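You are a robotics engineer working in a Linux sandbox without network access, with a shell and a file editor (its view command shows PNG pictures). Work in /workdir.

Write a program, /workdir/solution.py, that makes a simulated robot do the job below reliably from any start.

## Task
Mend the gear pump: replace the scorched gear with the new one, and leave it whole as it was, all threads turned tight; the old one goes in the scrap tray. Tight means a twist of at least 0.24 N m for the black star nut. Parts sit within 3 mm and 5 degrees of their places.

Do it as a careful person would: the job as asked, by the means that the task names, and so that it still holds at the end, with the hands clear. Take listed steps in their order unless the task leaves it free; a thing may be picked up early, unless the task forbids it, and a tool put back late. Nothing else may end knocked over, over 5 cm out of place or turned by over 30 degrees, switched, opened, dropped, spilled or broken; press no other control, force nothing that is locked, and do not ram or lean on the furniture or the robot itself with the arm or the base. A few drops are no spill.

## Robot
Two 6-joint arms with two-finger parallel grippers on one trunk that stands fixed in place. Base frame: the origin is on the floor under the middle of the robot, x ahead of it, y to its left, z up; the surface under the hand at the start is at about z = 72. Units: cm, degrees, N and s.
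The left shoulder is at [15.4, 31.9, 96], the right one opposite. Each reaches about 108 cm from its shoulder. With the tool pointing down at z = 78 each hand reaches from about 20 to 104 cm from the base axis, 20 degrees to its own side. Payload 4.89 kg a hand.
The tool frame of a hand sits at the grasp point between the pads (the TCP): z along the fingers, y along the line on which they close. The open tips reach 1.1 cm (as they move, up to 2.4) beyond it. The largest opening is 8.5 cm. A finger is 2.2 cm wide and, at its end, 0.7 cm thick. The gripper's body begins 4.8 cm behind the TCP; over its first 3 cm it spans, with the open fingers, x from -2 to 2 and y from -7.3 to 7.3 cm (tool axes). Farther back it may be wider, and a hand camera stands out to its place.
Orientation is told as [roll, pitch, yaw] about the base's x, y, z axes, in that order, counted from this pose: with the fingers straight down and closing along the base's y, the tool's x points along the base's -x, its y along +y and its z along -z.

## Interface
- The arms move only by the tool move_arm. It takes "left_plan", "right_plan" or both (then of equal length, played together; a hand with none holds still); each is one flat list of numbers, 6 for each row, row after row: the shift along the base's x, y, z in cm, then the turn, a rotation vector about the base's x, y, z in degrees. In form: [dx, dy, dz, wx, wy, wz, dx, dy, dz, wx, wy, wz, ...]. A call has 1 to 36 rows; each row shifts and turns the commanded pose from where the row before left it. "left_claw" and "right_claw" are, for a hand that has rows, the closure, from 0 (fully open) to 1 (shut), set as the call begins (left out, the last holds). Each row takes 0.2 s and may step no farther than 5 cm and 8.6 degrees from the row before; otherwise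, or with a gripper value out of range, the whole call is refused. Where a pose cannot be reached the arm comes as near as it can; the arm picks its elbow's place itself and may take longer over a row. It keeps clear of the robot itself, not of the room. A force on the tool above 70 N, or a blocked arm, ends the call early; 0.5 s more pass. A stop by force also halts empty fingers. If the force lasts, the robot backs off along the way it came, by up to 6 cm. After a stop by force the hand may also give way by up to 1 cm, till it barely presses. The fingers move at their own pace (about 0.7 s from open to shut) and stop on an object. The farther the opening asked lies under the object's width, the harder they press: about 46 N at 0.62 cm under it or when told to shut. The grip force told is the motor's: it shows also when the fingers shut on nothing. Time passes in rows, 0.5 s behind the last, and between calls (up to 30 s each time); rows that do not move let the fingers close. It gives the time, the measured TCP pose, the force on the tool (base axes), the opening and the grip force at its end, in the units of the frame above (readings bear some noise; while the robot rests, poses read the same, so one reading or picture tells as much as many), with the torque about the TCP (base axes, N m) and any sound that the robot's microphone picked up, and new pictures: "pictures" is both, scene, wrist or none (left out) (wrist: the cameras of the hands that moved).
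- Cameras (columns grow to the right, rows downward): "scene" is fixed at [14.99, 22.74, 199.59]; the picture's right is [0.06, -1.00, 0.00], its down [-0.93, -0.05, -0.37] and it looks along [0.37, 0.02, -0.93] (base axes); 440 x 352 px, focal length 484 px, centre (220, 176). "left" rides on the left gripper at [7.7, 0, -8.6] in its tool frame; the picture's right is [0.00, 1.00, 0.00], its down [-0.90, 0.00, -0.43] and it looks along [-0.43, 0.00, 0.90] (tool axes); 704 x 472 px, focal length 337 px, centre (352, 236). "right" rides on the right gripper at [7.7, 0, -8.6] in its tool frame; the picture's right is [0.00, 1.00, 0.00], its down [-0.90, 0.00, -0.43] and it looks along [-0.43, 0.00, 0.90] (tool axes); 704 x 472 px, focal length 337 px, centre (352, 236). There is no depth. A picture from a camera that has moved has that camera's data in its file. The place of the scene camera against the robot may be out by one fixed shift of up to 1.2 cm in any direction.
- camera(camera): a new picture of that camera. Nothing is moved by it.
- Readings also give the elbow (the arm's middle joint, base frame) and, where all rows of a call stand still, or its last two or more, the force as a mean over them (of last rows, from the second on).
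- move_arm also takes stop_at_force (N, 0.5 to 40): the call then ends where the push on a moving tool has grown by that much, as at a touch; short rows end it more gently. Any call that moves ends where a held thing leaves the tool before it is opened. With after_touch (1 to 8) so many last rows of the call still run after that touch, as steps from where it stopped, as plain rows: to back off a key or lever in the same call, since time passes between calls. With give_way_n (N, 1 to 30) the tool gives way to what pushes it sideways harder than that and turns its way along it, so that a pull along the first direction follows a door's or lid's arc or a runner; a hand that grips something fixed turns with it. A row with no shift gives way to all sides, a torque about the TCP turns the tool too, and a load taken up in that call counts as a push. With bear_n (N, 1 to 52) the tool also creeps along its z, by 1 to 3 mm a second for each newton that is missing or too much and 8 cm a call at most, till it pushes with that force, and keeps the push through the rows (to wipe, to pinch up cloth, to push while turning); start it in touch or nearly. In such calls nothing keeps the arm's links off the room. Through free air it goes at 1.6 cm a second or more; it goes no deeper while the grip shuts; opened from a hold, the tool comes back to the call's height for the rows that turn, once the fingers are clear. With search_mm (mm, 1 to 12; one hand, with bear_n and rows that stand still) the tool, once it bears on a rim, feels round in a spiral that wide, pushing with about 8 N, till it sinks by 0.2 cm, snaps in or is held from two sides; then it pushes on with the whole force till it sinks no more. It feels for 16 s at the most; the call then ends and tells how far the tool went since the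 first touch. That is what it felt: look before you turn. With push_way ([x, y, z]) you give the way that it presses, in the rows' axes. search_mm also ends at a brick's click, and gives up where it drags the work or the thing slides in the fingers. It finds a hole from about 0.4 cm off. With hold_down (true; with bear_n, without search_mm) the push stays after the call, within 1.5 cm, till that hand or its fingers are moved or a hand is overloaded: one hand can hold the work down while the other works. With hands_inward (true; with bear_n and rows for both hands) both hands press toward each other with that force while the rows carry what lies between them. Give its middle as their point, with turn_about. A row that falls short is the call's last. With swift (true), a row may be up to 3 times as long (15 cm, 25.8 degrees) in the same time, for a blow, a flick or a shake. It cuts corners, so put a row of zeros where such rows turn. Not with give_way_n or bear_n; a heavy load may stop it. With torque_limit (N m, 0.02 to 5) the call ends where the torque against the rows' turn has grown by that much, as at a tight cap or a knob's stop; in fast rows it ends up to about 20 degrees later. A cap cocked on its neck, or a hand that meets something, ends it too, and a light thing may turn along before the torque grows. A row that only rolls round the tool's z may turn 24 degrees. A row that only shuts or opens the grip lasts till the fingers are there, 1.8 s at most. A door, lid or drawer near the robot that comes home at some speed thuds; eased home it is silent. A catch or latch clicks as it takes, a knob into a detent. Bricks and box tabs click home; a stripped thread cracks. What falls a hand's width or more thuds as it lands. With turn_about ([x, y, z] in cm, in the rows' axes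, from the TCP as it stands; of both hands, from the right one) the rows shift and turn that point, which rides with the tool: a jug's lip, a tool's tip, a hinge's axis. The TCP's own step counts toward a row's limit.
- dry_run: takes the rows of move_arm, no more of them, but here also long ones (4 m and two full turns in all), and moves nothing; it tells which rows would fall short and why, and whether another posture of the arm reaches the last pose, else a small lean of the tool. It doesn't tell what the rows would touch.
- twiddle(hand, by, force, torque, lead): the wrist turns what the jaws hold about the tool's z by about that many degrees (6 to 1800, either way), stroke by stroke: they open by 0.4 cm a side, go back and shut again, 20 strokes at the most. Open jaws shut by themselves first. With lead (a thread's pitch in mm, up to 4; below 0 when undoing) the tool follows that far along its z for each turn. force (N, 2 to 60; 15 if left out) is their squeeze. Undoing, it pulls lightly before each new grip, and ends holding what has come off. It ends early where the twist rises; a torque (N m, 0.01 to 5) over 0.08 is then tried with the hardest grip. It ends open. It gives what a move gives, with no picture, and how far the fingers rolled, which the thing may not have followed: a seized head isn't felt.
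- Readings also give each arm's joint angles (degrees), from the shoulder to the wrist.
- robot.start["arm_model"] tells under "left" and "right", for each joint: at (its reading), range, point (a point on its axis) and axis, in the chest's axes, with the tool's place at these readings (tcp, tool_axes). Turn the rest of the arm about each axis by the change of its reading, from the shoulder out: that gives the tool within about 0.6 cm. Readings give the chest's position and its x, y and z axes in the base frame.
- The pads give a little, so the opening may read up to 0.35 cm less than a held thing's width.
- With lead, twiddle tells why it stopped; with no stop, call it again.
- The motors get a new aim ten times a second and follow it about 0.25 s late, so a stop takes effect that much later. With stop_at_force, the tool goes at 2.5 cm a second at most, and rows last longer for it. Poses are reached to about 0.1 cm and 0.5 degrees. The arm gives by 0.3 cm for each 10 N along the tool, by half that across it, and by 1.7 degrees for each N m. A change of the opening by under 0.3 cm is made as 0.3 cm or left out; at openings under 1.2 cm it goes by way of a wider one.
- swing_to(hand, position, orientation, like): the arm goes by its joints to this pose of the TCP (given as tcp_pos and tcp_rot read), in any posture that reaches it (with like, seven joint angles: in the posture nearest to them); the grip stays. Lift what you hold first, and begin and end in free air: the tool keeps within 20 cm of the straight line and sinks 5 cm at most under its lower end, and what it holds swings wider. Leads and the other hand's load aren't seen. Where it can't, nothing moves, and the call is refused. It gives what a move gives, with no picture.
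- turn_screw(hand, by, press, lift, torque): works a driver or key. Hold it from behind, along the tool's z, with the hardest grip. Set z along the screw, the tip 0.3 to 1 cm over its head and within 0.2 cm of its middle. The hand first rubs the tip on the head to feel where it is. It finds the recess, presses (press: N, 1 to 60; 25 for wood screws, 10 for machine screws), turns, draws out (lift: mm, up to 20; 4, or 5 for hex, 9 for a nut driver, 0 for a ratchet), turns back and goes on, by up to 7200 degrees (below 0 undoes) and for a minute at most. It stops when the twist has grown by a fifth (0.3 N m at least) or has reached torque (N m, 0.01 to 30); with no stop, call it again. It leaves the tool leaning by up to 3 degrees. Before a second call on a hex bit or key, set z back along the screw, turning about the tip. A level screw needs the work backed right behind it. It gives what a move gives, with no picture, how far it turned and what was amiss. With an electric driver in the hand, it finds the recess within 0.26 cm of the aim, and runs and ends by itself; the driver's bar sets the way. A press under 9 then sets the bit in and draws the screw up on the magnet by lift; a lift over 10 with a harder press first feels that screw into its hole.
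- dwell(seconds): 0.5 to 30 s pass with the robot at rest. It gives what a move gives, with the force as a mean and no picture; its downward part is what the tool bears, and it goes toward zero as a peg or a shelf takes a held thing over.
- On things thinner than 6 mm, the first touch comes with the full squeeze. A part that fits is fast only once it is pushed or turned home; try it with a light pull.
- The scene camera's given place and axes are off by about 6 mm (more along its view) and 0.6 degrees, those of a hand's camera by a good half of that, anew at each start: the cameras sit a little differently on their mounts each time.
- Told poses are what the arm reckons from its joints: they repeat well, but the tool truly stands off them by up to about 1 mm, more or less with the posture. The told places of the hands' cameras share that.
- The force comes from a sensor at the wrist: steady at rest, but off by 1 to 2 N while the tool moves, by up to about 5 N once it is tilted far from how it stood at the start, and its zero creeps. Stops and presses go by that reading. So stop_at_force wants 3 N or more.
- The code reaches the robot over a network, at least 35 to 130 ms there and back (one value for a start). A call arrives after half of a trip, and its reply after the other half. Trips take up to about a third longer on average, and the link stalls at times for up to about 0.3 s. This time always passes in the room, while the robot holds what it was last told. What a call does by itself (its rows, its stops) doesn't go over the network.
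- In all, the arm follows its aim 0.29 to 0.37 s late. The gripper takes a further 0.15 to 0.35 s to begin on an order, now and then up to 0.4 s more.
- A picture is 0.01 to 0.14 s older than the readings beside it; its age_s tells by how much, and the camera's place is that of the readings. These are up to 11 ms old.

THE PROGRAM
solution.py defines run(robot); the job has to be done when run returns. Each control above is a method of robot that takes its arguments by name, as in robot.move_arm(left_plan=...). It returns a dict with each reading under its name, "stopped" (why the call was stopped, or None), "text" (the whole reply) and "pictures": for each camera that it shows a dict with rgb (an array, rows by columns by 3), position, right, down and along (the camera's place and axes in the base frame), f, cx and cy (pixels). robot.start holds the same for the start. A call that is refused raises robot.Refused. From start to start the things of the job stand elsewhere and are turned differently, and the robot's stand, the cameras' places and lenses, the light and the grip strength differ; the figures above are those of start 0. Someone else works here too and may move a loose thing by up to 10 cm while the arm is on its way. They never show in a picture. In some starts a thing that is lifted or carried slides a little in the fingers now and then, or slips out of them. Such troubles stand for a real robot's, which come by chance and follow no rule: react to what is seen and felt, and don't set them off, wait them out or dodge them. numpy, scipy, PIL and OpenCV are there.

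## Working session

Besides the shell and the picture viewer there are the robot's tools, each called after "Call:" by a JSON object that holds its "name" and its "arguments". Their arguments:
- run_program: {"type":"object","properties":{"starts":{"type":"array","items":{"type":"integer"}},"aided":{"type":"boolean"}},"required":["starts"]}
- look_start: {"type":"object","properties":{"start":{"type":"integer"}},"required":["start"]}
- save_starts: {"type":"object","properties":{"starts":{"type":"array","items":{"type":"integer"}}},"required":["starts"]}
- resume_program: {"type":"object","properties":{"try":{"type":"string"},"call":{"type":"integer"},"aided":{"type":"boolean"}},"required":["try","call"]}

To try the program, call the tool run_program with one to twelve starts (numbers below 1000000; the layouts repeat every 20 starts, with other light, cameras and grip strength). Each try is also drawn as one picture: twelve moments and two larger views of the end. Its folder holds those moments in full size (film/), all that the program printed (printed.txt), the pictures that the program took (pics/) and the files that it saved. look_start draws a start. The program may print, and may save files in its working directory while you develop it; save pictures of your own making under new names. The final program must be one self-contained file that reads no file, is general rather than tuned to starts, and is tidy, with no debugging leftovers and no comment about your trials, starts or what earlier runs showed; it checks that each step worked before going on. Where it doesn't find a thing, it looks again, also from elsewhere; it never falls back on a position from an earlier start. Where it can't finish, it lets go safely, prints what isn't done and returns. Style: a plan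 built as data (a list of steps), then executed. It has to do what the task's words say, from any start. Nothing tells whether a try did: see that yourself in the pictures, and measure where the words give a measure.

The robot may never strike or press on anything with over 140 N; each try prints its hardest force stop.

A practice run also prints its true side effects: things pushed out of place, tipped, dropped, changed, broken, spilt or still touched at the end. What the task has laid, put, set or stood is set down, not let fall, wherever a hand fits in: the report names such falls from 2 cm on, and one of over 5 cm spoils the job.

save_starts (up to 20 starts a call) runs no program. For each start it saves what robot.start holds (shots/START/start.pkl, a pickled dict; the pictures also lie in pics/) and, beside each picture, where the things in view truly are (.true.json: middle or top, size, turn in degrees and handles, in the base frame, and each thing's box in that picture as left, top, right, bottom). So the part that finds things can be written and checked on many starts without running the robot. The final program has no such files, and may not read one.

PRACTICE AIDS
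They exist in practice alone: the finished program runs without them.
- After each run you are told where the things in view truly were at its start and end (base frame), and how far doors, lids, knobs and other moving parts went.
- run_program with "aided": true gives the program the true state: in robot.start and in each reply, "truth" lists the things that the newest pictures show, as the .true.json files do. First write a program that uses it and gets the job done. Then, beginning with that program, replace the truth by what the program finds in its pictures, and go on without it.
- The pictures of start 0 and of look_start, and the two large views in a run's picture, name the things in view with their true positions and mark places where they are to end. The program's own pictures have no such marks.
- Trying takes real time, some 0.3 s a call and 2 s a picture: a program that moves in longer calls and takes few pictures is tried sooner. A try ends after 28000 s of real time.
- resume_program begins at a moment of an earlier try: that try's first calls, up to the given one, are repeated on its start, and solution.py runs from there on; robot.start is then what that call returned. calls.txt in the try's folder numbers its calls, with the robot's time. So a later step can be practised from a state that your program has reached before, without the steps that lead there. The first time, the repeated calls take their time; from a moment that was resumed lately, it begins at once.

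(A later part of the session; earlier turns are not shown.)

```bash
cd /workdir; ls; wc -l src/*.py
```

```text
dev
log.txt
pics
runs
shots
solution.py
src
start0
view
   10 src/p0_head.py
  171 src/p1_shapes.py
   70 src/p1b_parts.py
  365 src/p2_vision.py
  151 src/p3_arm.py
  833 src/p4_job.py
 1600 total
```

```bash
cd /workdir; cat src/p0_head.py src/p1_shapes.py src/p1b_parts.py
```

```text
"""Mend the gear pump: open it, swap the scorched gear for the new one, and close it tight again.

The left arm does the work, guided by its hand camera. Every thing is found by fitting its edges to the
pictures. Units are cm, degrees, N and N m. PLAN, at the end of the file, lists the steps.
"""
from contextlib import suppress
from dataclasses import dataclass
from functools import cached_property, lru_cache, partial
from itertools import islice, product

import cv2
import numpy as np
from scipy.spatial.transform import Rotation

# ---------------------------------------------------------------- poses


def pose(place, turn=(0, 0, 0)):
    """The 4 x 4 matrix of a place (cm) and a turn (roll, pitch, yaw in degrees)."""
    matrix = np.eye(4)
    matrix[:3, :3] = Rotation.from_euler("xyz", turn, degrees=True).as_matrix()
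    matrix[:3, 3] = place
    return matrix


def upright(x, y, z, yaw=0.0):
    return pose((x, y, z), (0, 0, yaw))


def moved(matrix, points):
    return np.asarray(points, float) @ matrix[:3, :3].T + matrix[:3, 3]


def turn_of(matrix):
    return np.degrees(np.arctan2((matrix[2, 1], -matrix[2, 0], matrix[1, 0]),
                                 (matrix[2, 2], np.hypot(*matrix[:2, 0]), matrix[0, 0])))


def tilt_of(matrix):
    return np.degrees(np.arccos(np.clip(matrix[2, 2], -1, 1)))


def wrap(angle, period=360.0):
    return (angle + period / 2) % period - period / 2


# ---------------------------------------------------------------- what the parts look like


def box(half_x, half_y, radius, x=0.0, y=0.0):
    """The outline of a rectangle with round corners."""
    arcs = []
    for quarter, (sx, sy) in enumerate([(1, 1), (-1, 1), (-1, -1), (1, -1)]):
        a = (quarter + np.linspace(0, 1, 13)) * np.pi / 2
        arcs.append(np.c_[x + sx * (half_x - radius) + radius * np.cos(a),
                          y + sy * (half_y - radius) + radius * np.sin(a)])
    return np.vstack(arcs)


def ring(radius, x=0.0, y=0.0):
    return box(radius, radius, radius, x, y)


def toothed(count, profile):
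    """The outline of a wheel from half a tooth, given as (degrees from its tip, radius)."""
    tooth = [(-a, r) for a, r in profile[:0:-1]] + list(profile)
    a, r = np.array([(a + 360 * k / count, r) for k in range(count) for a, r in tooth]).T
    return np.c_[r * np.cos(np.radians(a)), r * np.sin(np.radians(a))]


class Shape:
    """The edges of a thing, as points with directions, and the solids that may hide them.

    An outline is (closed line, height); a hem is the outline at the lower end of a wall, which shows from
    outside only; a solid is (x, y, half x, half y, corner radius, bottom, top).
    The origin lies in the middle of the foot. The thing looks the same after a turn by its period.
    """

    def __init__(self, outlines, solids, period, step=0.15, hems=()):
        points, along, hem = [], [], []
        for k, (line, z) in enumerate([*outlines, *hems]):
            line = np.vstack([line, line[:1]])
            run = np.r_[0, np.cumsum(np.linalg.norm(np.diff(line, axis=0), axis=1))]
            s = np.linspace(0, run[-1], max(16, int(run[-1] / step)), endpoint=False)
            here, ahead, behind = (np.c_[np.interp(u % run[-1], run, line[:, 0]),
                                         np.interp(u % run[-1], run, line[:, 1]), np.full(len(s), z)]
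                                   for u in (s, s + 0.04, s - 0.04))
            points.append(here)
            along.append((ahead - behind) / np.linalg.norm(ahead - behind, axis=1)[:, None])
            hem.append(np.full(len(s), k >= len(outlines)))
        self.points, self.along, self.hem = np.vstack(points), np.vstack(along), np.concatenate(hem)
        self.solids, self.period = solids, period

    def shown(self, where, eye):
        """Which points the thing itself leaves in sight, when it stands at a pose."""
        eye = moved(np.linalg.inv(where), eye)
        ray = eye - self.points
        facing = np.cross(ray, self.along)[:, 2] > 0.1 * np.linalg.norm(ray, axis=1)
        return (facing | ~self.hem) & ~hidden(self.points, eye, self.solids)


class Wireframe(Shape):
    """A part as it is seen from any side: its outlines, and the profile of its layers (outline, bottom, top)."""

    def __init__(self, outlines, layers, period):
        super().__init__(outlines, [], period)
        self.flip = pose((0, 0, sum(layers[0][1:])), (180, 0, 0))  # turns it over and leaves the first layer in place
        self.hull, self.middle = self.points[::10], self.points.mean(axis=0)
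        self.body, creases = np.zeros((110, 320, 320), np.uint8), []
        for line, bottom, top in layers:
            section = cv2.fillPoly(np.zeros_like(self.body[0]), [np.int32(np.rint(line / 0.04) + 160)], 1)
            self.body[round(bottom / 0.05) + 2:round(top / 0.05) + 1] |= cv2.erode(section, np.ones((3, 3)))
            line = line[np.linalg.norm(line - np.roll(line, 1, axis=0), axis=1) > 0.01]
            before = (line - np.roll(line, 1, axis=0)) @ (1, 1j)
            bends = np.angle(np.roll(before, -1) / before)
            creases += [(*line[k], z, np.angle(before[k]), bends[k])
                        for k in np.flatnonzero(bends > 0.01) for z in np.arange(bottom + 0.1, top - 0.05, 0.15)]
        self.heading, self.bend = np.vstack([np.tile((0, np.pi), (len(self.points), 1)), np.array(creases)[:, 3:]]).T
        self.points = np.vstack([self.points, np.array(creases)[:, :3]])
        self.along = np.vstack([self.along, np.tile((0, 0, 1), (len(creases), 1))])
        self.hem = self.bend < np.pi

    def shown(self, where, eye):
        ray = moved(np.linalg.inv(where), eye) - self.points
        ray /= np.linalg.norm(ray, axis=1)[:, None]
        profile = (np.arctan2(ray[:, 1], ray[:, 0]) - self.heading) % np.pi < self.bend
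        shown = (profile | (self.bend > 0.6)) & (np.linalg.norm(np.cross(ray, self.along), axis=1) > 0.25)
        way = self.points[shown, None] + ray[shown, None] * np.geomspace(0.12, 4, 20)[:, None]
        x, y, z = np.clip(np.rint(way / (0.04, 0.04, 0.05)) + (160, 160, 1), 0, (319, 319, 109)).astype(int).T
        shown[shown] = ~self.body[z, y, x].any(axis=0)
        return shown

    @cached_property
    def samples(self):
        """For each of 18 x 36 directions, the two ends of 64 short pieces of edge that show from there."""
        eyes = [moved(pose(self.middle, (0, polar, azimuth)), (0, 0, 28))
                for polar in range(5, 180, 10) for azimuth in range(-175, 180, 10)]
        index = [np.flatnonzero(self.shown(np.eye(4), eye)) for eye in eyes]
        index = np.array([shown[np.arange(64) * len(shown) // 64] for shown in index])
        return np.float32(np.hstack([self.points[index], self.points[index] + 0.05 * self.along[index]])).swapaxes(1, 2)

    def pieces(self, eyes):
        """The samples for each of many eyes, given in the part's frame."""
        x, y, z = (eyes - self.middle).T
        polar, azimuth = np.degrees([np.arctan2(np.hypot(x, y), z), np.arctan2(y, x) + np.pi]) // 10
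        return self.samples[(36 * np.minimum(polar, 17) + azimuth % 36).astype(int)]


def distance_to(solid, points):
    """How far points lie outside a solid; below 0 inside."""
    x, y, half_x, half_y, radius, bottom, top = solid
    q = np.abs(points[:, :2] - (x, y)) - (half_x - radius, half_y - radius)
    aside = np.linalg.norm(np.maximum(q, 0), axis=1) + np.minimum(q.max(axis=1), 0) - radius
    return np.maximum(aside, np.maximum(bottom - points[:, 2], points[:, 2] - top))


def cloud(solid, step):
    """Points that fill a solid."""
    x, y, half_x, half_y, _, bottom, top = solid
    spans = [(x - half_x, x + half_x), (y - half_y, y + half_y), (bottom, top)]
    grid = np.meshgrid(*[np.linspace(low, high, 2 + int((high - low) / step)) for low, high in spans])
    return np.stack(grid, axis=-1).reshape(-1, 3)


def hidden(points, eye, solids):
    """Which points a solid hides from the eye, all in the solids' frame."""
    covered = np.zeros(len(points), bool)
    ray = eye - points
    rise = np.where(np.abs(ray[:, 2]) < 1e-6, 1e-6, ray[:, 2])
    for x, y, half_x, half_y, radius, bottom, top in solids:
        for z in np.linspace(bottom, top, 2 + int((top - bottom) / 0.3)):
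            t = (z - points[:, 2]) / rise
            q = np.abs(points[:, :2] + t[:, None] * ray[:, :2] - (x, y)) - (half_x - radius, half_y - radius)
            depth = radius - np.linalg.norm(np.maximum(q, 0), axis=1) - np.minimum(q.max(axis=1), 0)
            covered |= (depth > 0.02) & (t * np.abs(rise) > 0.08) & (t < 1)
    return covered


def post(x, radius, bottom, top):
    return (x, 0, radius, radius, radius, bottom, top)

STUD_X, SHAFT_X = 4.7, 1.625
GEAR_Z, PLATE_Z, COVER_Z, NUT_Z, STUD_Z = 3.8, 6.2, 7.0, 9.2, 10.4  # heights on the pump
SIDES = (-1, 1)

STAR = toothed(7, [(a, 1.535 + 0.133 * np.cos(np.radians(7 * a))) for a in np.linspace(0, 180 / 7, 7)])
COG = toothed(10, [(0, 1.865), (2.2, 1.865), (7.05, 1.65), (9.7, 1.43), (11.4, 1.205), (18, 1.205)])
POCKET = np.array([(SHAFT_X + 2.0 * np.cos(a), 2.0 * np.sin(a)) for a in np.radians(np.linspace(-144, 144, 60))])
BASE_LINES = [(box(7.7, 4.75, 0.15), 0.8), (box(4.81, 0.61, 0.02, 0, -3.8), 0.8),
              *[(ring(0.635, a * 6.6, b * 3.7), 0.85) for a in SIDES for b in SIDES]]
BODY = [(0, 0, 4.3, 2.2, 0.1, 0.8, 2.4), (0, 0, 5.8, 2.6, 0.6, 2.4, PLATE_Z), (0, 0, 1.3, 4.2, 0.2, 3.4, 5.8)]
BASE = (0, 0, 7.7, 4.75, 0.1, 0, 0.8)
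STUDS = [post(side * STUD_X, 0.5, PLATE_Z, STUD_Z) for side in SIDES]
SHAFTS = [post(side * SHAFT_X, 0.65, PLATE_Z, 8.8) for side in SIDES]
LIDS = [(0, 0, 6.0, 2.9, 0.6, PLATE_Z, COVER_Z), (0, 0, 5.8, 2.6, 0.6, COVER_Z, NUT_Z)]

WHOLE_PUMP = Shape(
    [*BASE_LINES, (box(5.79, 2.585, 0.6), NUT_Z), *[(ring(0.95, side * SHAFT_X), 9.6) for side in SIDES],
     *[(ring(0.44, side * STUD_X), 11.3) for side in SIDES]],
    [*BODY, *LIDS, *[post(side * STUD_X, 1.7, 10.0, 11.25) for side in SIDES]], 360)
OPEN_PUMP = Shape([*BASE_LINES, (box(5.8, 2.6, 0.6), PLATE_Z), (np.vstack([POCKET, -POCKET]), PLATE_Z)],
                  [*BODY, *STUDS, *SHAFTS], 360)
NUT = Shape([(STAR, 2.1), (ring(0.43), 2.1)], [post(0, 1.35, 0.9, 2.05)], 360 / 7, 0.08, hems=[(STAR, 0.88)])
COVER = Shape([(box(5.79, 2.585, 0.6), 2.2), *[(ring(0.95, side * SHAFT_X), 2.6) for side in SIDES],
               *[(ring(0.51, side * STUD_X), 2.2) for side in SIDES]],
              [(0, 0, 5.8, 2.6, 0.6, 0, 2.2), *[post(side * SHAFT_X, 1.0, 2.2, 2.5) for side in SIDES]], 180)
PLATE = Shape([(box(5.99, 2.875, 0.6), 0.8), *[(ring(0.7, side * SHAFT_X), 0.8) for side in SIDES],
               *[(ring(0.51, side * STUD_X), 0.8) for side in SIDES]], [(0, 0, 6.0, 2.9, 0.6, 0, 0.8)], 180)
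GEAR = Shape([(COG, 2.4), (ring(0.52), 5.0), (ring(0.52), 5.0)],
             [post(0, 1.18, 0.8, 2.35), post(0, 0.62, 2.4, 4.9)], 36, 0.08, hems=[(COG, 0.8)])
HOLDER = Shape([(box(3.5, 3.5, 0.5), 1.8)], [(0, 0, 3.5, 3.5, 0.5, 0, 1.8), post(0, 1.9, 1.8, 3.4), post(0, 0.6, 3.4, 6)], 90)
TRAY = Shape([(box(6.44, 4.94, 0.8), 3.0), (box(6.15, 4.65, 0.55), 3.0)], [], 180, 0.25)
TRAY_WALLS = [(0, 0, 6.5, 5.0, 0.8, 0, 0.4), *[(side * 6.3, 0, 0.2, 5.0, 0.1, 0, 3.0) for side in SIDES],
              *[(0, side * 4.8, 6.5, 0.2, 0.1, 0, 3.0) for side in SIDES]]

SHAFT_HOLES = [ring(0.7, side * SHAFT_X) for side in SIDES]
STUD_HOLES = [ring(0.51, side * STUD_X) for side in SIDES]
COVER_EDGE, PLATE_EDGE = box(5.79, 2.585, 0.6), box(5.99, 2.875, 0.6)
BOSSES = [ring(0.95, side * SHAFT_X) for side in SIDES]
LOOSE_COVER = Wireframe([*product([COVER_EDGE, *STUD_HOLES], (0, 2.2)), *product(SHAFT_HOLES, [0]), *product(BOSSES, [2.6])],
                        [(COVER_EDGE, 0, 2.2), *[(boss, 2.1, 2.6) for boss in BOSSES]], 180)
LOOSE_PLATE = Wireframe(list(product([PLATE_EDGE, *STUD_HOLES, *SHAFT_HOLES], (0, 0.8))), [(PLATE_EDGE, 0, 0.8)], 180)
LOOSE_NUT = Wireframe([(STAR, 0.88), (STAR, 2.1), (ring(0.43), 2.1), (ring(0.43), 0), (ring(0.88), 0)],
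                      [(STAR, 0.88, 2.1), (ring(0.88), 0, 1.0)], 360 / 7)
LOOSE_GEAR = Wireframe([(COG, 0.8), (COG, 2.4), (ring(0.55), 5.0), (ring(0.55), 0)],
                       [(COG, 0.8, 2.4), (ring(0.6), 0, 5.0)], 36)

WRIST_Z = 24.2  # from the TCP to the middle of the wrist
WRIST = [(0, 0, 2.0, 4.0, 0.1, 2.6, 8.0), (-7.7, 0, 2.5, 3.0, 0.1, 5.5, 11.0), (0, 0, 4.5, 4.5, 0.1, 8.0, WRIST_Z + 6)]


def finger_solids(gap):
    """The fingers and their links, in the hand's frame and with a margin."""
    tip = -finger_reach(gap)
    return [solid for side in SIDES for solid in (
        (0, side * (gap / 2 + 0.42), 1.2, 0.45, 0.05, tip - 0.1, tip + 4.0),
        (0, side * (gap / 2 + 1.0), 1.25, 1.0, 0.05, tip + 1.8, tip + 4.0),
        (0, side * (gap / 4 + 4.0), 2.1, 3.7 - gap / 4, 0.05, tip + 4.0, 8.0))]


def finger_reach(gap):
    """How far the finger tips stand beyond the TCP."""
    return float(np.interp(gap, [2.0, 3.3, 4.5, 5.8, 7.1, 8.5], [2.43, 2.33, 2.19, 1.94, 1.61, 1.1]))


@lru_cache(maxsize=None)
def hand_points(gap):
    """Points all over the fingers, the gripper's body, the camera and the wrist, in the hand's frame."""
    return np.vstack([cloud(solid, 0.6 if solid[5] < 1 else 2.0) for solid in finger_solids(gap) + WRIST])
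```

```bash
cd /workdir; cat src/p2_vision.py
```

```text
# ---------------------------------------------------------------- seeing


class View:
    """A picture of the hand camera. The mount is that camera's error of place (cm) and turn (degrees)."""

    def __init__(self, picture, mount, hand, gap):
        self.rgb = np.asarray(picture["rgb"], np.float32)
        self.smooth = cv2.GaussianBlur(self.rgb, (0, 0), 0.7)
        self.focal = picture["f"]
        self.centre = np.array([picture["cx"], picture["cy"]]) - 0.5
        self.told = np.eye(4)
        self.told[:3] = np.column_stack([picture[key] for key in ("right", "down", "along", "position")])
        self.hand = hand
        self.screens = [(finger_solids(gap), hand)]  # solids that hide things, with their pose
        self.fresh = np.ones(self.rgb.shape[:2], bool)  # where a lost thing may have turned up
        self.set_mount(mount)

    def set_mount(self, mount):
        self.camera = self.told @ pose(mount[:3], mount[3:])
        self.inverse = np.linalg.inv(self.camera)

    def project(self, points):
        q = moved(self.inverse, points)
        return self.centre + self.focal * q[..., :2] / np.maximum(q[..., 2:], 0.1)

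    def on_plane(self, pixels, z):
        """Where the rays of these pixels meet the height z."""
        pixels = np.atleast_2d(pixels)
        rays = np.c_[(pixels - self.centre) / self.focal, np.ones(len(pixels))] @ self.camera[:3, :3].T
        eye = self.camera[:3, 3]
        return eye + rays * ((z - eye[2]) / np.minimum(rays[:, 2], -1e-3))[:, None]

    def sees(self, points):
        """Which points lie in the picture and behind none of the screens."""
        pixels = self.project(points)
        seen = (pixels > 4).all(axis=1) & (pixels < np.array(self.rgb.shape[1::-1]) - 5).all(axis=1)
        for solids, frame in self.screens:
            back = np.linalg.inv(frame)
            seen &= ~hidden(moved(back, points), moved(back, self.camera[:3, 3]), solids)
        return seen

    def colours(self, pixels):
        pixels = np.asarray(pixels, np.float32)
        flat = pixels.reshape(len(pixels), -1, 2)
        picked = cv2.remap(self.smooth, flat[..., 0], flat[..., 1], cv2.INTER_LINEAR, borderMode=cv2.BORDER_REPLICATE)
        return picked.reshape(*pixels.shape[:-1], 3)

    def compare(self, earlier, z):
        """Note what has changed since a picture from about the same place; the two are lined up at a height."""
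        grid = np.indices(self.rgb.shape[1::-1]).T
        then = earlier.colours(earlier.project(self.on_plane(grid.reshape(-1, 2), z)).reshape(grid.shape)) + 40
        ratio = (self.smooth + 40) / then
        differs = np.uint8(np.linalg.norm(ratio / np.median(ratio, axis=(0, 1)) - 1, axis=2) > 0.12)
        self.fresh = cv2.dilate(cv2.erode(differs, np.ones((3, 3))), np.ones((11, 11))) > 0

    def fingers(self):
        """Which pixels the fingers cover."""
        mask = np.zeros(self.rgb.shape[:2], np.uint8)
        for solid in self.screens[0][0]:
            cv2.fillConvexPoly(mask, cv2.convexHull(np.int32(self.project(moved(self.hand, cloud(solid, 99))))), 1)
        return mask > 0

    def is_stale(self, points):
        """Which points lie in sight where nothing has changed."""
        stale = np.pad(~(self.fresh | self.fingers())[1:-1, 1:-1], 1)
        columns, rows = np.clip(self.project(points), 0, np.array(stale.shape[::-1]) - 1).astype(int).T
        return stale[rows, columns]

    def edges(self, shape, where, reach):
        """For the visible points of a shape: index, normal, nearest edge within reach (px) and its weight."""
        points = moved(where, shape.points)
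        index = np.flatnonzero(self.sees(points) & shape.shown(where, self.camera[:3, 3]))
        if len(index) == 0:
            return index, np.zeros((0, 2)), np.zeros((0, 2)), np.zeros(0)
        pixels = self.project(points[index])
        along = self.project(points[index] + 0.02 * shape.along[index] @ where[:3, :3].T) - pixels
        along /= np.linalg.norm(along, axis=1)[:, None] + 1e-9
        normal = np.c_[along[:, 1], -along[:, 0]]
        steps = np.arange(-reach - 1.5, reach + 1.51, 0.5)
        patch = self.colours(pixels[:, None, None] + steps[None, :, None, None] * normal[:, None, None]
                             + np.array([-1.5, 0, 1.5])[None, None, :, None] * along[:, None, None])
        profile = patch.mean(axis=2)
        slope = np.linalg.norm(profile[:, 2:] - profile[:, :-2], axis=2)
        before, at, after = slope[:, :-2], slope[:, 1:-1], slope[:, 2:]
        contrast = at / (profile[:, 2:-2].mean(axis=2) + 40)
        across = np.linalg.norm(np.diff(patch[:, 2:-2], axis=2), axis=3).mean(axis=2) / 1.5
        strength = np.where((at >= before) & (at > after), contrast ** 2 / (contrast ** 2 + 0.06 ** 2), 0)
        strength /= 1 + (across / (0.5 * at + 1e-6)) ** 4
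        offsets = steps[2:-2]
        best = (np.arange(len(index)), np.argmax(strength * np.exp(-0.5 * (offsets / reach) ** 2), axis=1))
        bend = np.minimum(before[best] - 2 * at[best] + after[best], -1e-6)
        shift = offsets[best[1]] + np.clip(0.25 * (before[best] - after[best]) / bend, -0.25, 0.25)
        return index, normal, pixels + shift[:, None] * normal, strength[best]

    def matches(self, shape, where):
        """For the visible points of a shape: the normal, and how well an edge falls on the point, from 0 to 1."""
        index, normal, found, weight = self.edges(shape, where, 2.0)
        miss = ((self.project(moved(where, shape.points[index])) - found) * normal).sum(axis=1)
        return normal, weight * np.exp(-0.5 * (miss / 0.9) ** 2)

    def agreement(self, shape, where):
        """How well the picture bears out a shape at a pose: 0 to 1, and the share of it that is in sight."""
        _, match = self.matches(shape, where)
        return (float(match.mean()), len(match) / np.count_nonzero(~shape.hem)) if len(match) > 11 else (0.0, 0.0)


def refine(layout, guess, spread, reaches=(5, 3, 2, 1.5)):
    """Fit parameters to edges. layout(parameters) lists (view, shape, pose)."""
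    guess, spread = np.array(guess, float), np.array(spread, float)
    x = guess.copy()
    for reach in reaches:
        matches = [view.edges(shape, where, reach) for view, shape, where in layout(x)]
        weight = np.concatenate([match[3] for match in matches])

        def misses(parameters):
            return np.concatenate([
                ((view.project(moved(where, shape.points[index])) - found) * normal).sum(axis=1)
                for (view, shape, where), (index, normal, found, _) in zip(layout(parameters), matches)])

        miss = misses(x)
        slopes = np.column_stack([(misses(x + nudge) - miss) / 1e-3 for nudge in np.eye(len(x)) * 1e-3])
        change = np.zeros(len(x))
        for _ in range(6):
            trust = weight / (1 + ((miss + slopes @ change) / (0.35 * reach)) ** 2) ** 2
            change = -np.linalg.solve((slopes.T * trust) @ slopes + np.diag(spread ** -2),
                                      (slopes.T * trust) @ miss + (x - guess) / spread ** 2)
        x += change
    return x


def search(view, shape, near, radius, yaws, cell=0.1, keep=3):
    """The best few poses of an upright shape within a radius of the pose near, turned by the yaws from it."""
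    shown = shape.shown(near, view.camera[:3, 3])
    size = int(np.linalg.norm(shape.points[:, :2], axis=1).max() / cell) + 2
    half = size + int(radius / cell)
    gx, gy = np.meshgrid(*[np.arange(-half, half + 1) * cell] * 2)
    distance = np.linalg.norm(view.camera[:3, 3] - near[:3, 3])
    blurred = cv2.GaussianBlur(view.rgb, (0, 0), max(0.6, 0.5 * cell * view.focal / distance))
    scores = 0
    for z in np.unique(shape.points[shown, 2]):
        plane = moved(near, np.dstack([gx, gy, np.full_like(gx, z)]))
        pixels = view.project(plane).astype(np.float32)
        flat = cv2.remap(blurred, pixels[..., 0], pixels[..., 1], cv2.INTER_LINEAR, borderMode=cv2.BORDER_REPLICATE)
        slope = (cv2.Sobel(flat, -1, 1, 0) + 1j * cv2.Sobel(flat, -1, 0, 1)) / (flat.mean(axis=2, keepdims=True) + 40)
        field = (slope ** 2).sum(axis=2)
        field /= np.abs(field) + 0.5
        coarse = plane[::4, ::4]
        free = view.sees(coarse.reshape(-1, 3)).reshape(coarse.shape[:2]).astype(np.float32)
        field *= cv2.resize(free, field.shape)
        field = cv2.GaussianBlur(np.dstack([field.real, field.imag]).astype(np.float32), (0, 0), 0.7)
        level = shown & (shape.points[:, 2] == z)
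        maps = []
        for yaw in yaws:
            turn = np.exp(1j * np.radians(yaw))
            spots = (shape.points[level, 0] + 1j * shape.points[level, 1]) * turn / cell
            normals = -((shape.along[level, 0] + 1j * shape.along[level, 1]) * turn) ** 2
            stamp = np.zeros((2 * size + 1, 2 * size + 1, 2), np.float32)
            np.add.at(stamp, (np.rint(spots.imag).astype(int) + size, np.rint(spots.real).astype(int) + size),
                      np.c_[normals.real, normals.imag])
            maps.append(cv2.matchTemplate(field, stamp, cv2.TM_CCORR))
        scores = scores + np.array(maps)
    best, poses = scores.max(axis=0), []
    for _ in range(keep):
        row, column = np.unravel_index(np.argmax(best), best.shape)
        yaw = yaws[np.argmax(scores[:, row, column])]
        poses.append(near @ upright((column - half + size) * cell, (row - half + size) * cell, 0, yaw))
        cv2.circle(best, (int(column), int(row)), 4, -1e9, -1)
    return poses


def locate(view, shape, near, radius, turn=180.0, cell=0.1):
    """Find an upright shape within a radius (cm) and a turn (degrees) of a pose: its pose and the agreement."""
    turn = min(turn, shape.period / 2)
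    size = np.linalg.norm(shape.points[:, :2], axis=1).max()
    yaws = np.linspace(-turn, turn, 2 * int(np.ceil(np.radians(turn) * size / (2 * cell))) + 1)
    best = (near, 0.0)
    for start in search(view, shape, near, radius, yaws, cell):
        x = refine(lambda x: [(view, shape, start @ upright(x[0], x[1], 0, x[2]))],
                   (0, 0, 0), (cell, cell, 3), (3, 2, 1.5))
        found = start @ upright(x[0], x[1], 0, x[2])
        score, share = view.agreement(shape, found)
        score *= min(1.0, share / 0.4)
        if score > best[1]:
            best = (found, score)
    return best


def locate_in_hand(view, shape, expected):
    """The pose of the held thing in the hand's frame, and the agreement. It may have slid or tipped between the pads."""
    pads, flat = upright(0, 0, -1.7), shape.period == 180
    spins, sure = (0.3, 0.72) if flat else (5.0, 0.55)

    def shifted(start, x):
        return pads @ pose(x[:3], (x[3], x[4], 0)) @ np.linalg.inv(pads) @ start @ upright(0, 0, 0, x[5])

    def settle(start, *spreads):
        for spread in spreads:
            start = shifted(start, refine(lambda x, start=start: [(view, shape, view.hand @ shifted(start, x))],
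                                          np.zeros(6), spread, (4, 3, 2, 1.5)))
        return start, view.agreement(shape, view.hand @ start)[0]

    if shape is NUT:
        expected = np.linalg.inv(view.hand) @ locate(view, shape, view.hand @ expected, 0.15, cell=0.06)[0]
    best = still = settle(expected, (0.1, 0.05, 0.1, 0.2, 2, spins) if flat else (0.1, 0.05, 0.005, 0.03, 0.1, spins))
    starts = [(slide, tip) for slide in (0.4, 0, -0.4, -0.8, -1.2, -1.6) for tip in (0, 6, -6, 14, -14, 24, -24)]
    for slide, tip in sorted(starts, key=lambda start: abs(start[0] + 0.2) + abs(start[1]) / 8)[:24]:
        if best[1] > sure:
            break
        near = view.hand @ shifted(expected, (0, 0, slide, 0, tip, 0))
        found, _ = locate(view, shape, near, 1.2, 1 if flat else 180, cell=0.06)
        fit = settle(np.linalg.inv(view.hand) @ found, (0.2, 0.05, 0.2, 0.3, 3, spins), (0.1, 0.03, 0.1, 0.2, 2, spins))
        if fit[1] > max(best[1], still[1] + 0.07) and (flat or np.linalg.norm((fit[0] - still[0])[:3, 3]) > 0.3):
            best = fit
    return best


def edge_maps(view, width):
    """For eight directions, how close each pixel lies to a clear edge that runs that way."""
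    rows, columns = np.gradient(view.smooth, axis=(0, 1))
    field = ((columns + 1j * rows) ** 2).sum(axis=2) / (view.smooth.mean(axis=2) + 40) ** 2
    strength = view.fresh * np.abs(field) / (np.abs(field) + 0.05 ** 2)
    disc = cv2.getStructuringElement(cv2.MORPH_ELLIPSE, (width, width))
    maps = np.array([cv2.GaussianBlur(cv2.dilate(np.float32(
        strength * np.exp(-5 - 5 * np.cos(np.angle(field) - k * np.pi / 4))), disc), (0, 0), width / 3) for k in range(8)])
    unseen = np.pad(view.fingers()[1:-1, 1:-1], 1, constant_values=True)
    return np.where(unseen, np.float32(0.15), maps - 0.6 * maps.mean(axis=0))


def rate_poses(views, maps, frame, poses):
    """How well the edge maps bear out a wireframe, at each of many poses."""
    scores = np.zeros(len(poses))
    for first, (view, layers) in product(range(0, len(poses), 2000), zip(views, maps)):
        seen = np.float32(view.inverse @ poses[first:first + 2000])
        ends = frame.pieces(-np.einsum("nji,nj->ni", seen[:, :3, :3], seen[:, :3, 3]))
        q = (seen[:, :3, :3] @ ends + seen[:, :3, 3:]).reshape(len(seen), 3, 2, -1)
        pixels = q[:, :2] * (view.focal / np.maximum(q[:, 2:], 1))
        step = pixels[:, :, 1] - pixels[:, :, 0]
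        way = np.rint(np.arctan2(step[:, 1], step[:, 0]) * (8 / np.pi)).astype(int) % 8
        column, row = (np.clip(pixels[:, k, 0] + (view.centre[k] + 0.5), 0, layers.shape[2 - k] - 1).astype(int)
                       for k in (0, 1))
        scores[first:first + 2000] += layers[way, row, column].mean(axis=1)
    return scores / len(views)


def fit_freely(views, frame, start):
    """Fit all six freedoms of a pose: the pose and its support, which takes edges in every view and direction."""
    x = refine(lambda x: [(view, frame, start @ pose(x[:3], x[3:])) for view in views], np.zeros(6), [0.5] * 3 + [6] * 3)
    found, groups = start @ pose(x[:3], x[3:]), []
    for view in views:
        normal, match = view.matches(frame, found)
        ways = np.arctan2(*normal.T) % np.pi // (np.pi / 4)
        groups += [(match[ways == k].mean(), min((ways == k).sum(), 20)) for k in range(4) if (ways == k).sum() > 5]
    means, weights = np.transpose([*groups, (0.1, max(0, 100 - sum(weight for _, weight in groups)))])
    return found, float(np.exp(np.average(np.log(means + 0.02), weights=weights)))


def locate_loose(views, frame, places, hints, possible, rng):
    """The likeliest poses of a part, hinted or in any attitude near one of many places: random poses climb the edge maps."""
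    poses = np.tile(np.eye(4), (len(places), 1, 1))
    leans = rng.normal(size=(len(places), 3)) * (1, 1, 0) * rng.choice([0, 0.15, 0.5, 1.5], (len(places), 1))
    turns = np.c_[rng.uniform(0, 360, len(places)), rng.choice([0, 0, 0, 90, 180, 180], len(places))]
    poses[:, :3, :3] = (Rotation.from_rotvec(leans) * Rotation.from_euler("ZX", turns, degrees=True)).as_matrix()
    poses[:, :3, 3] = places
    poses[:, 2, 3] -= (poses[:, 2, :3] @ frame.hull.T).min(axis=1)
    for width, keep, shake in [(13, 1500, 0.6), (9, 400, 0.4), (5, 120, 0.25), (3, 40, 0.12)]:
        maps = [edge_maps(view, width) for view in views]
        scores = rate_poses(views, maps, frame, poses)
        order = np.argsort(-scores)[:20 * keep]
        cells = np.rint(np.c_[poses[order, :3, 3] / (2 * shake), poses[order, 2, :3] * 2])
        order = order[np.sort(np.unique(cells, axis=0, return_index=True)[1])]
        order = order[possible(poses[order], 1.5 * shake + 0.2)][:keep]
        poses, scores = poses[order], scores[order]
        for _ in range(40 if len(poses) else 0):
            steps = rng.normal(size=(len(poses), 6)) * shake * (rng.random((len(poses), 6)) < 0.5)
            trial = poses.copy()
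            trial[:, :3, :3] = poses[:, :3, :3] @ Rotation.from_rotvec(steps[:, 3:] * (0.4, 0.25, 0.2)).as_matrix()
            trial[:, :3, 3] += steps[:, :3]
            rated = rate_poses(views, maps, frame, trial)
            poses[rated > scores], scores = trial[rated > scores], np.maximum(rated, scores)
    fits = [fit_freely(views, frame, hint) for hint in hints]
    fits = [fit for fit, hint in zip(fits, hints) if np.linalg.norm((fit[0] - hint)[:3, 3]) < 0.6]
    poses = poses[np.argsort(-scores)]
    for count in (10, 4, 4):
        middles = poses[:, :3] @ (*frame.middle, 1)
        near = np.linalg.norm(middles - middles[:1], axis=1) < 4
        tried = [fit_freely(views, frame, start) for start in poses[near][:count]]
        fits += sorted((fit for fit in tried if possible(fit[0][None], 0.4)[0]), key=lambda fit: -fit[1])[:1]
        poses = poses[~near]
    return sorted(fits, key=lambda fit: -fit[1])


def balanced(view):
    """The picture without its colour cast; most of it shows grey things."""
    pixels = view.smooth[::4, ::4].reshape(-1, 3) + 1
    return view.smooth / np.median(pixels / pixels.mean(axis=1, keepdims=True), axis=0)


def patches(view, colour, z):
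    """The middles of the largest patches of a colour (hue, its leeway, least saturation), at the height z."""
    hue, saturation, value = cv2.split(cv2.cvtColor(balanced(view).astype(np.float32) / 255, cv2.COLOR_RGB2HSV))
    mask = (np.abs(wrap(hue - colour[0])) < colour[1]) & (saturation > colour[2]) & (value > 0.1)
    mask = cv2.morphologyEx(mask.astype(np.uint8), cv2.MORPH_OPEN, np.ones((4, 4), np.uint8))
    _, _, stats, middles = cv2.connectedComponentsWithStats(mask)
    largest = 1 + np.argsort(-stats[1:, cv2.CC_STAT_AREA])[:8]
    return view.on_plane(middles[largest[stats[largest, cv2.CC_STAT_AREA] > 120]], z)


def redness(view, gear):
    """How brown the face of an upright gear is, from about 0 for bare steel."""
    around, back = np.radians(np.arange(0, 360, 36)), np.linalg.inv(gear)
    points = moved(gear, [(r * np.cos(a), r * np.sin(a), 2.4) for a in around for r in (1.0, 1.25, 1.5)])
    points = points[view.sees(points) & ~hidden(moved(back, points), moved(back, view.camera[:3, 3]), GEAR.solids)]
    if len(points) == 0:
        return 0.0
    columns, rows = np.rint(view.project(points)).astype(int).T
    red, _, blue = balanced(view)[rows, columns].T
    return float(np.median((red - blue) / (red + blue + 10)))


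class Bench:
    """A map of where the bench top is bare round the pump, and of where there is open air above and before it."""

    CELL, HALF = 0.25, 200

    def __init__(self, middle, views):
        self.corner = middle[:2] - self.CELL * self.HALF
        gx, gy = np.meshgrid(*[np.arange(2 * self.HALF + 1) * self.CELL] * 2, indexing="ij")
        plane = np.dstack([gx + self.corner[0], gy + self.corner[1], np.full_like(gx, middle[2])])
        close = np.linalg.norm(plane - middle, axis=2) < 22
        bare, wide = np.zeros((2, *gx.shape), bool)
        for view in views:
            seen = view.sees(plane.reshape(-1, 3)).reshape(gx.shape)
            if (seen & close).sum() < 1000:
                continue
            flat = cv2.GaussianBlur(view.colours(view.project(plane)), (0, 0), 1.0) + 15
            bright = flat.mean(axis=2)
            tint = flat / bright[..., None]
            steep = np.hypot(*np.gradient(bright)) / bright
            level = bright / np.median(bright[seen & close])
            odd = np.linalg.norm(tint - np.median(tint[seen & close], axis=0), axis=2)
            plain = (seen & (steep < 0.035) & (odd < 0.08) & (level > 0.5) & (level < 1.7)).astype(np.uint8)
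            count, labels = cv2.connectedComponents(cv2.morphologyEx(plain, cv2.MORPH_OPEN, np.ones((9, 9), np.uint8)))
            if count > 1:
                bare |= labels == 1 + np.argmax(np.bincount(labels[close], minlength=count)[1:])
                wide |= (labels > 0) & (np.bincount(labels.ravel())[labels] * self.CELL ** 2 > 60)
        self.bare = cv2.morphologyEx(bare.astype(np.uint8), cv2.MORPH_CLOSE, np.ones((4, 4), np.uint8)) > 0
        self.front = self.corner[0] + self.CELL * np.argmax(self.bare.sum(axis=1) * self.CELL > 20)
        air = plane[..., 0] < self.front + 1
        self.depth = self.CELL * cv2.distanceTransform(np.uint8(~(self.bare | wide | air)), cv2.DIST_L2, 3)

    def cells(self, points):
        return tuple(np.clip(np.rint((points[:, :2] - self.corner) / self.CELL).astype(int), 0, 2 * self.HALF).T)

    def is_bare(self, points):
        return self.bare[self.cells(points)]

    def strike_off(self, points):
        self.bare[self.cells(points)] = False

    def beyond(self, points):
        """How far points lie beyond the ground that is known to be open."""
        return self.depth[self.cells(points)]
```

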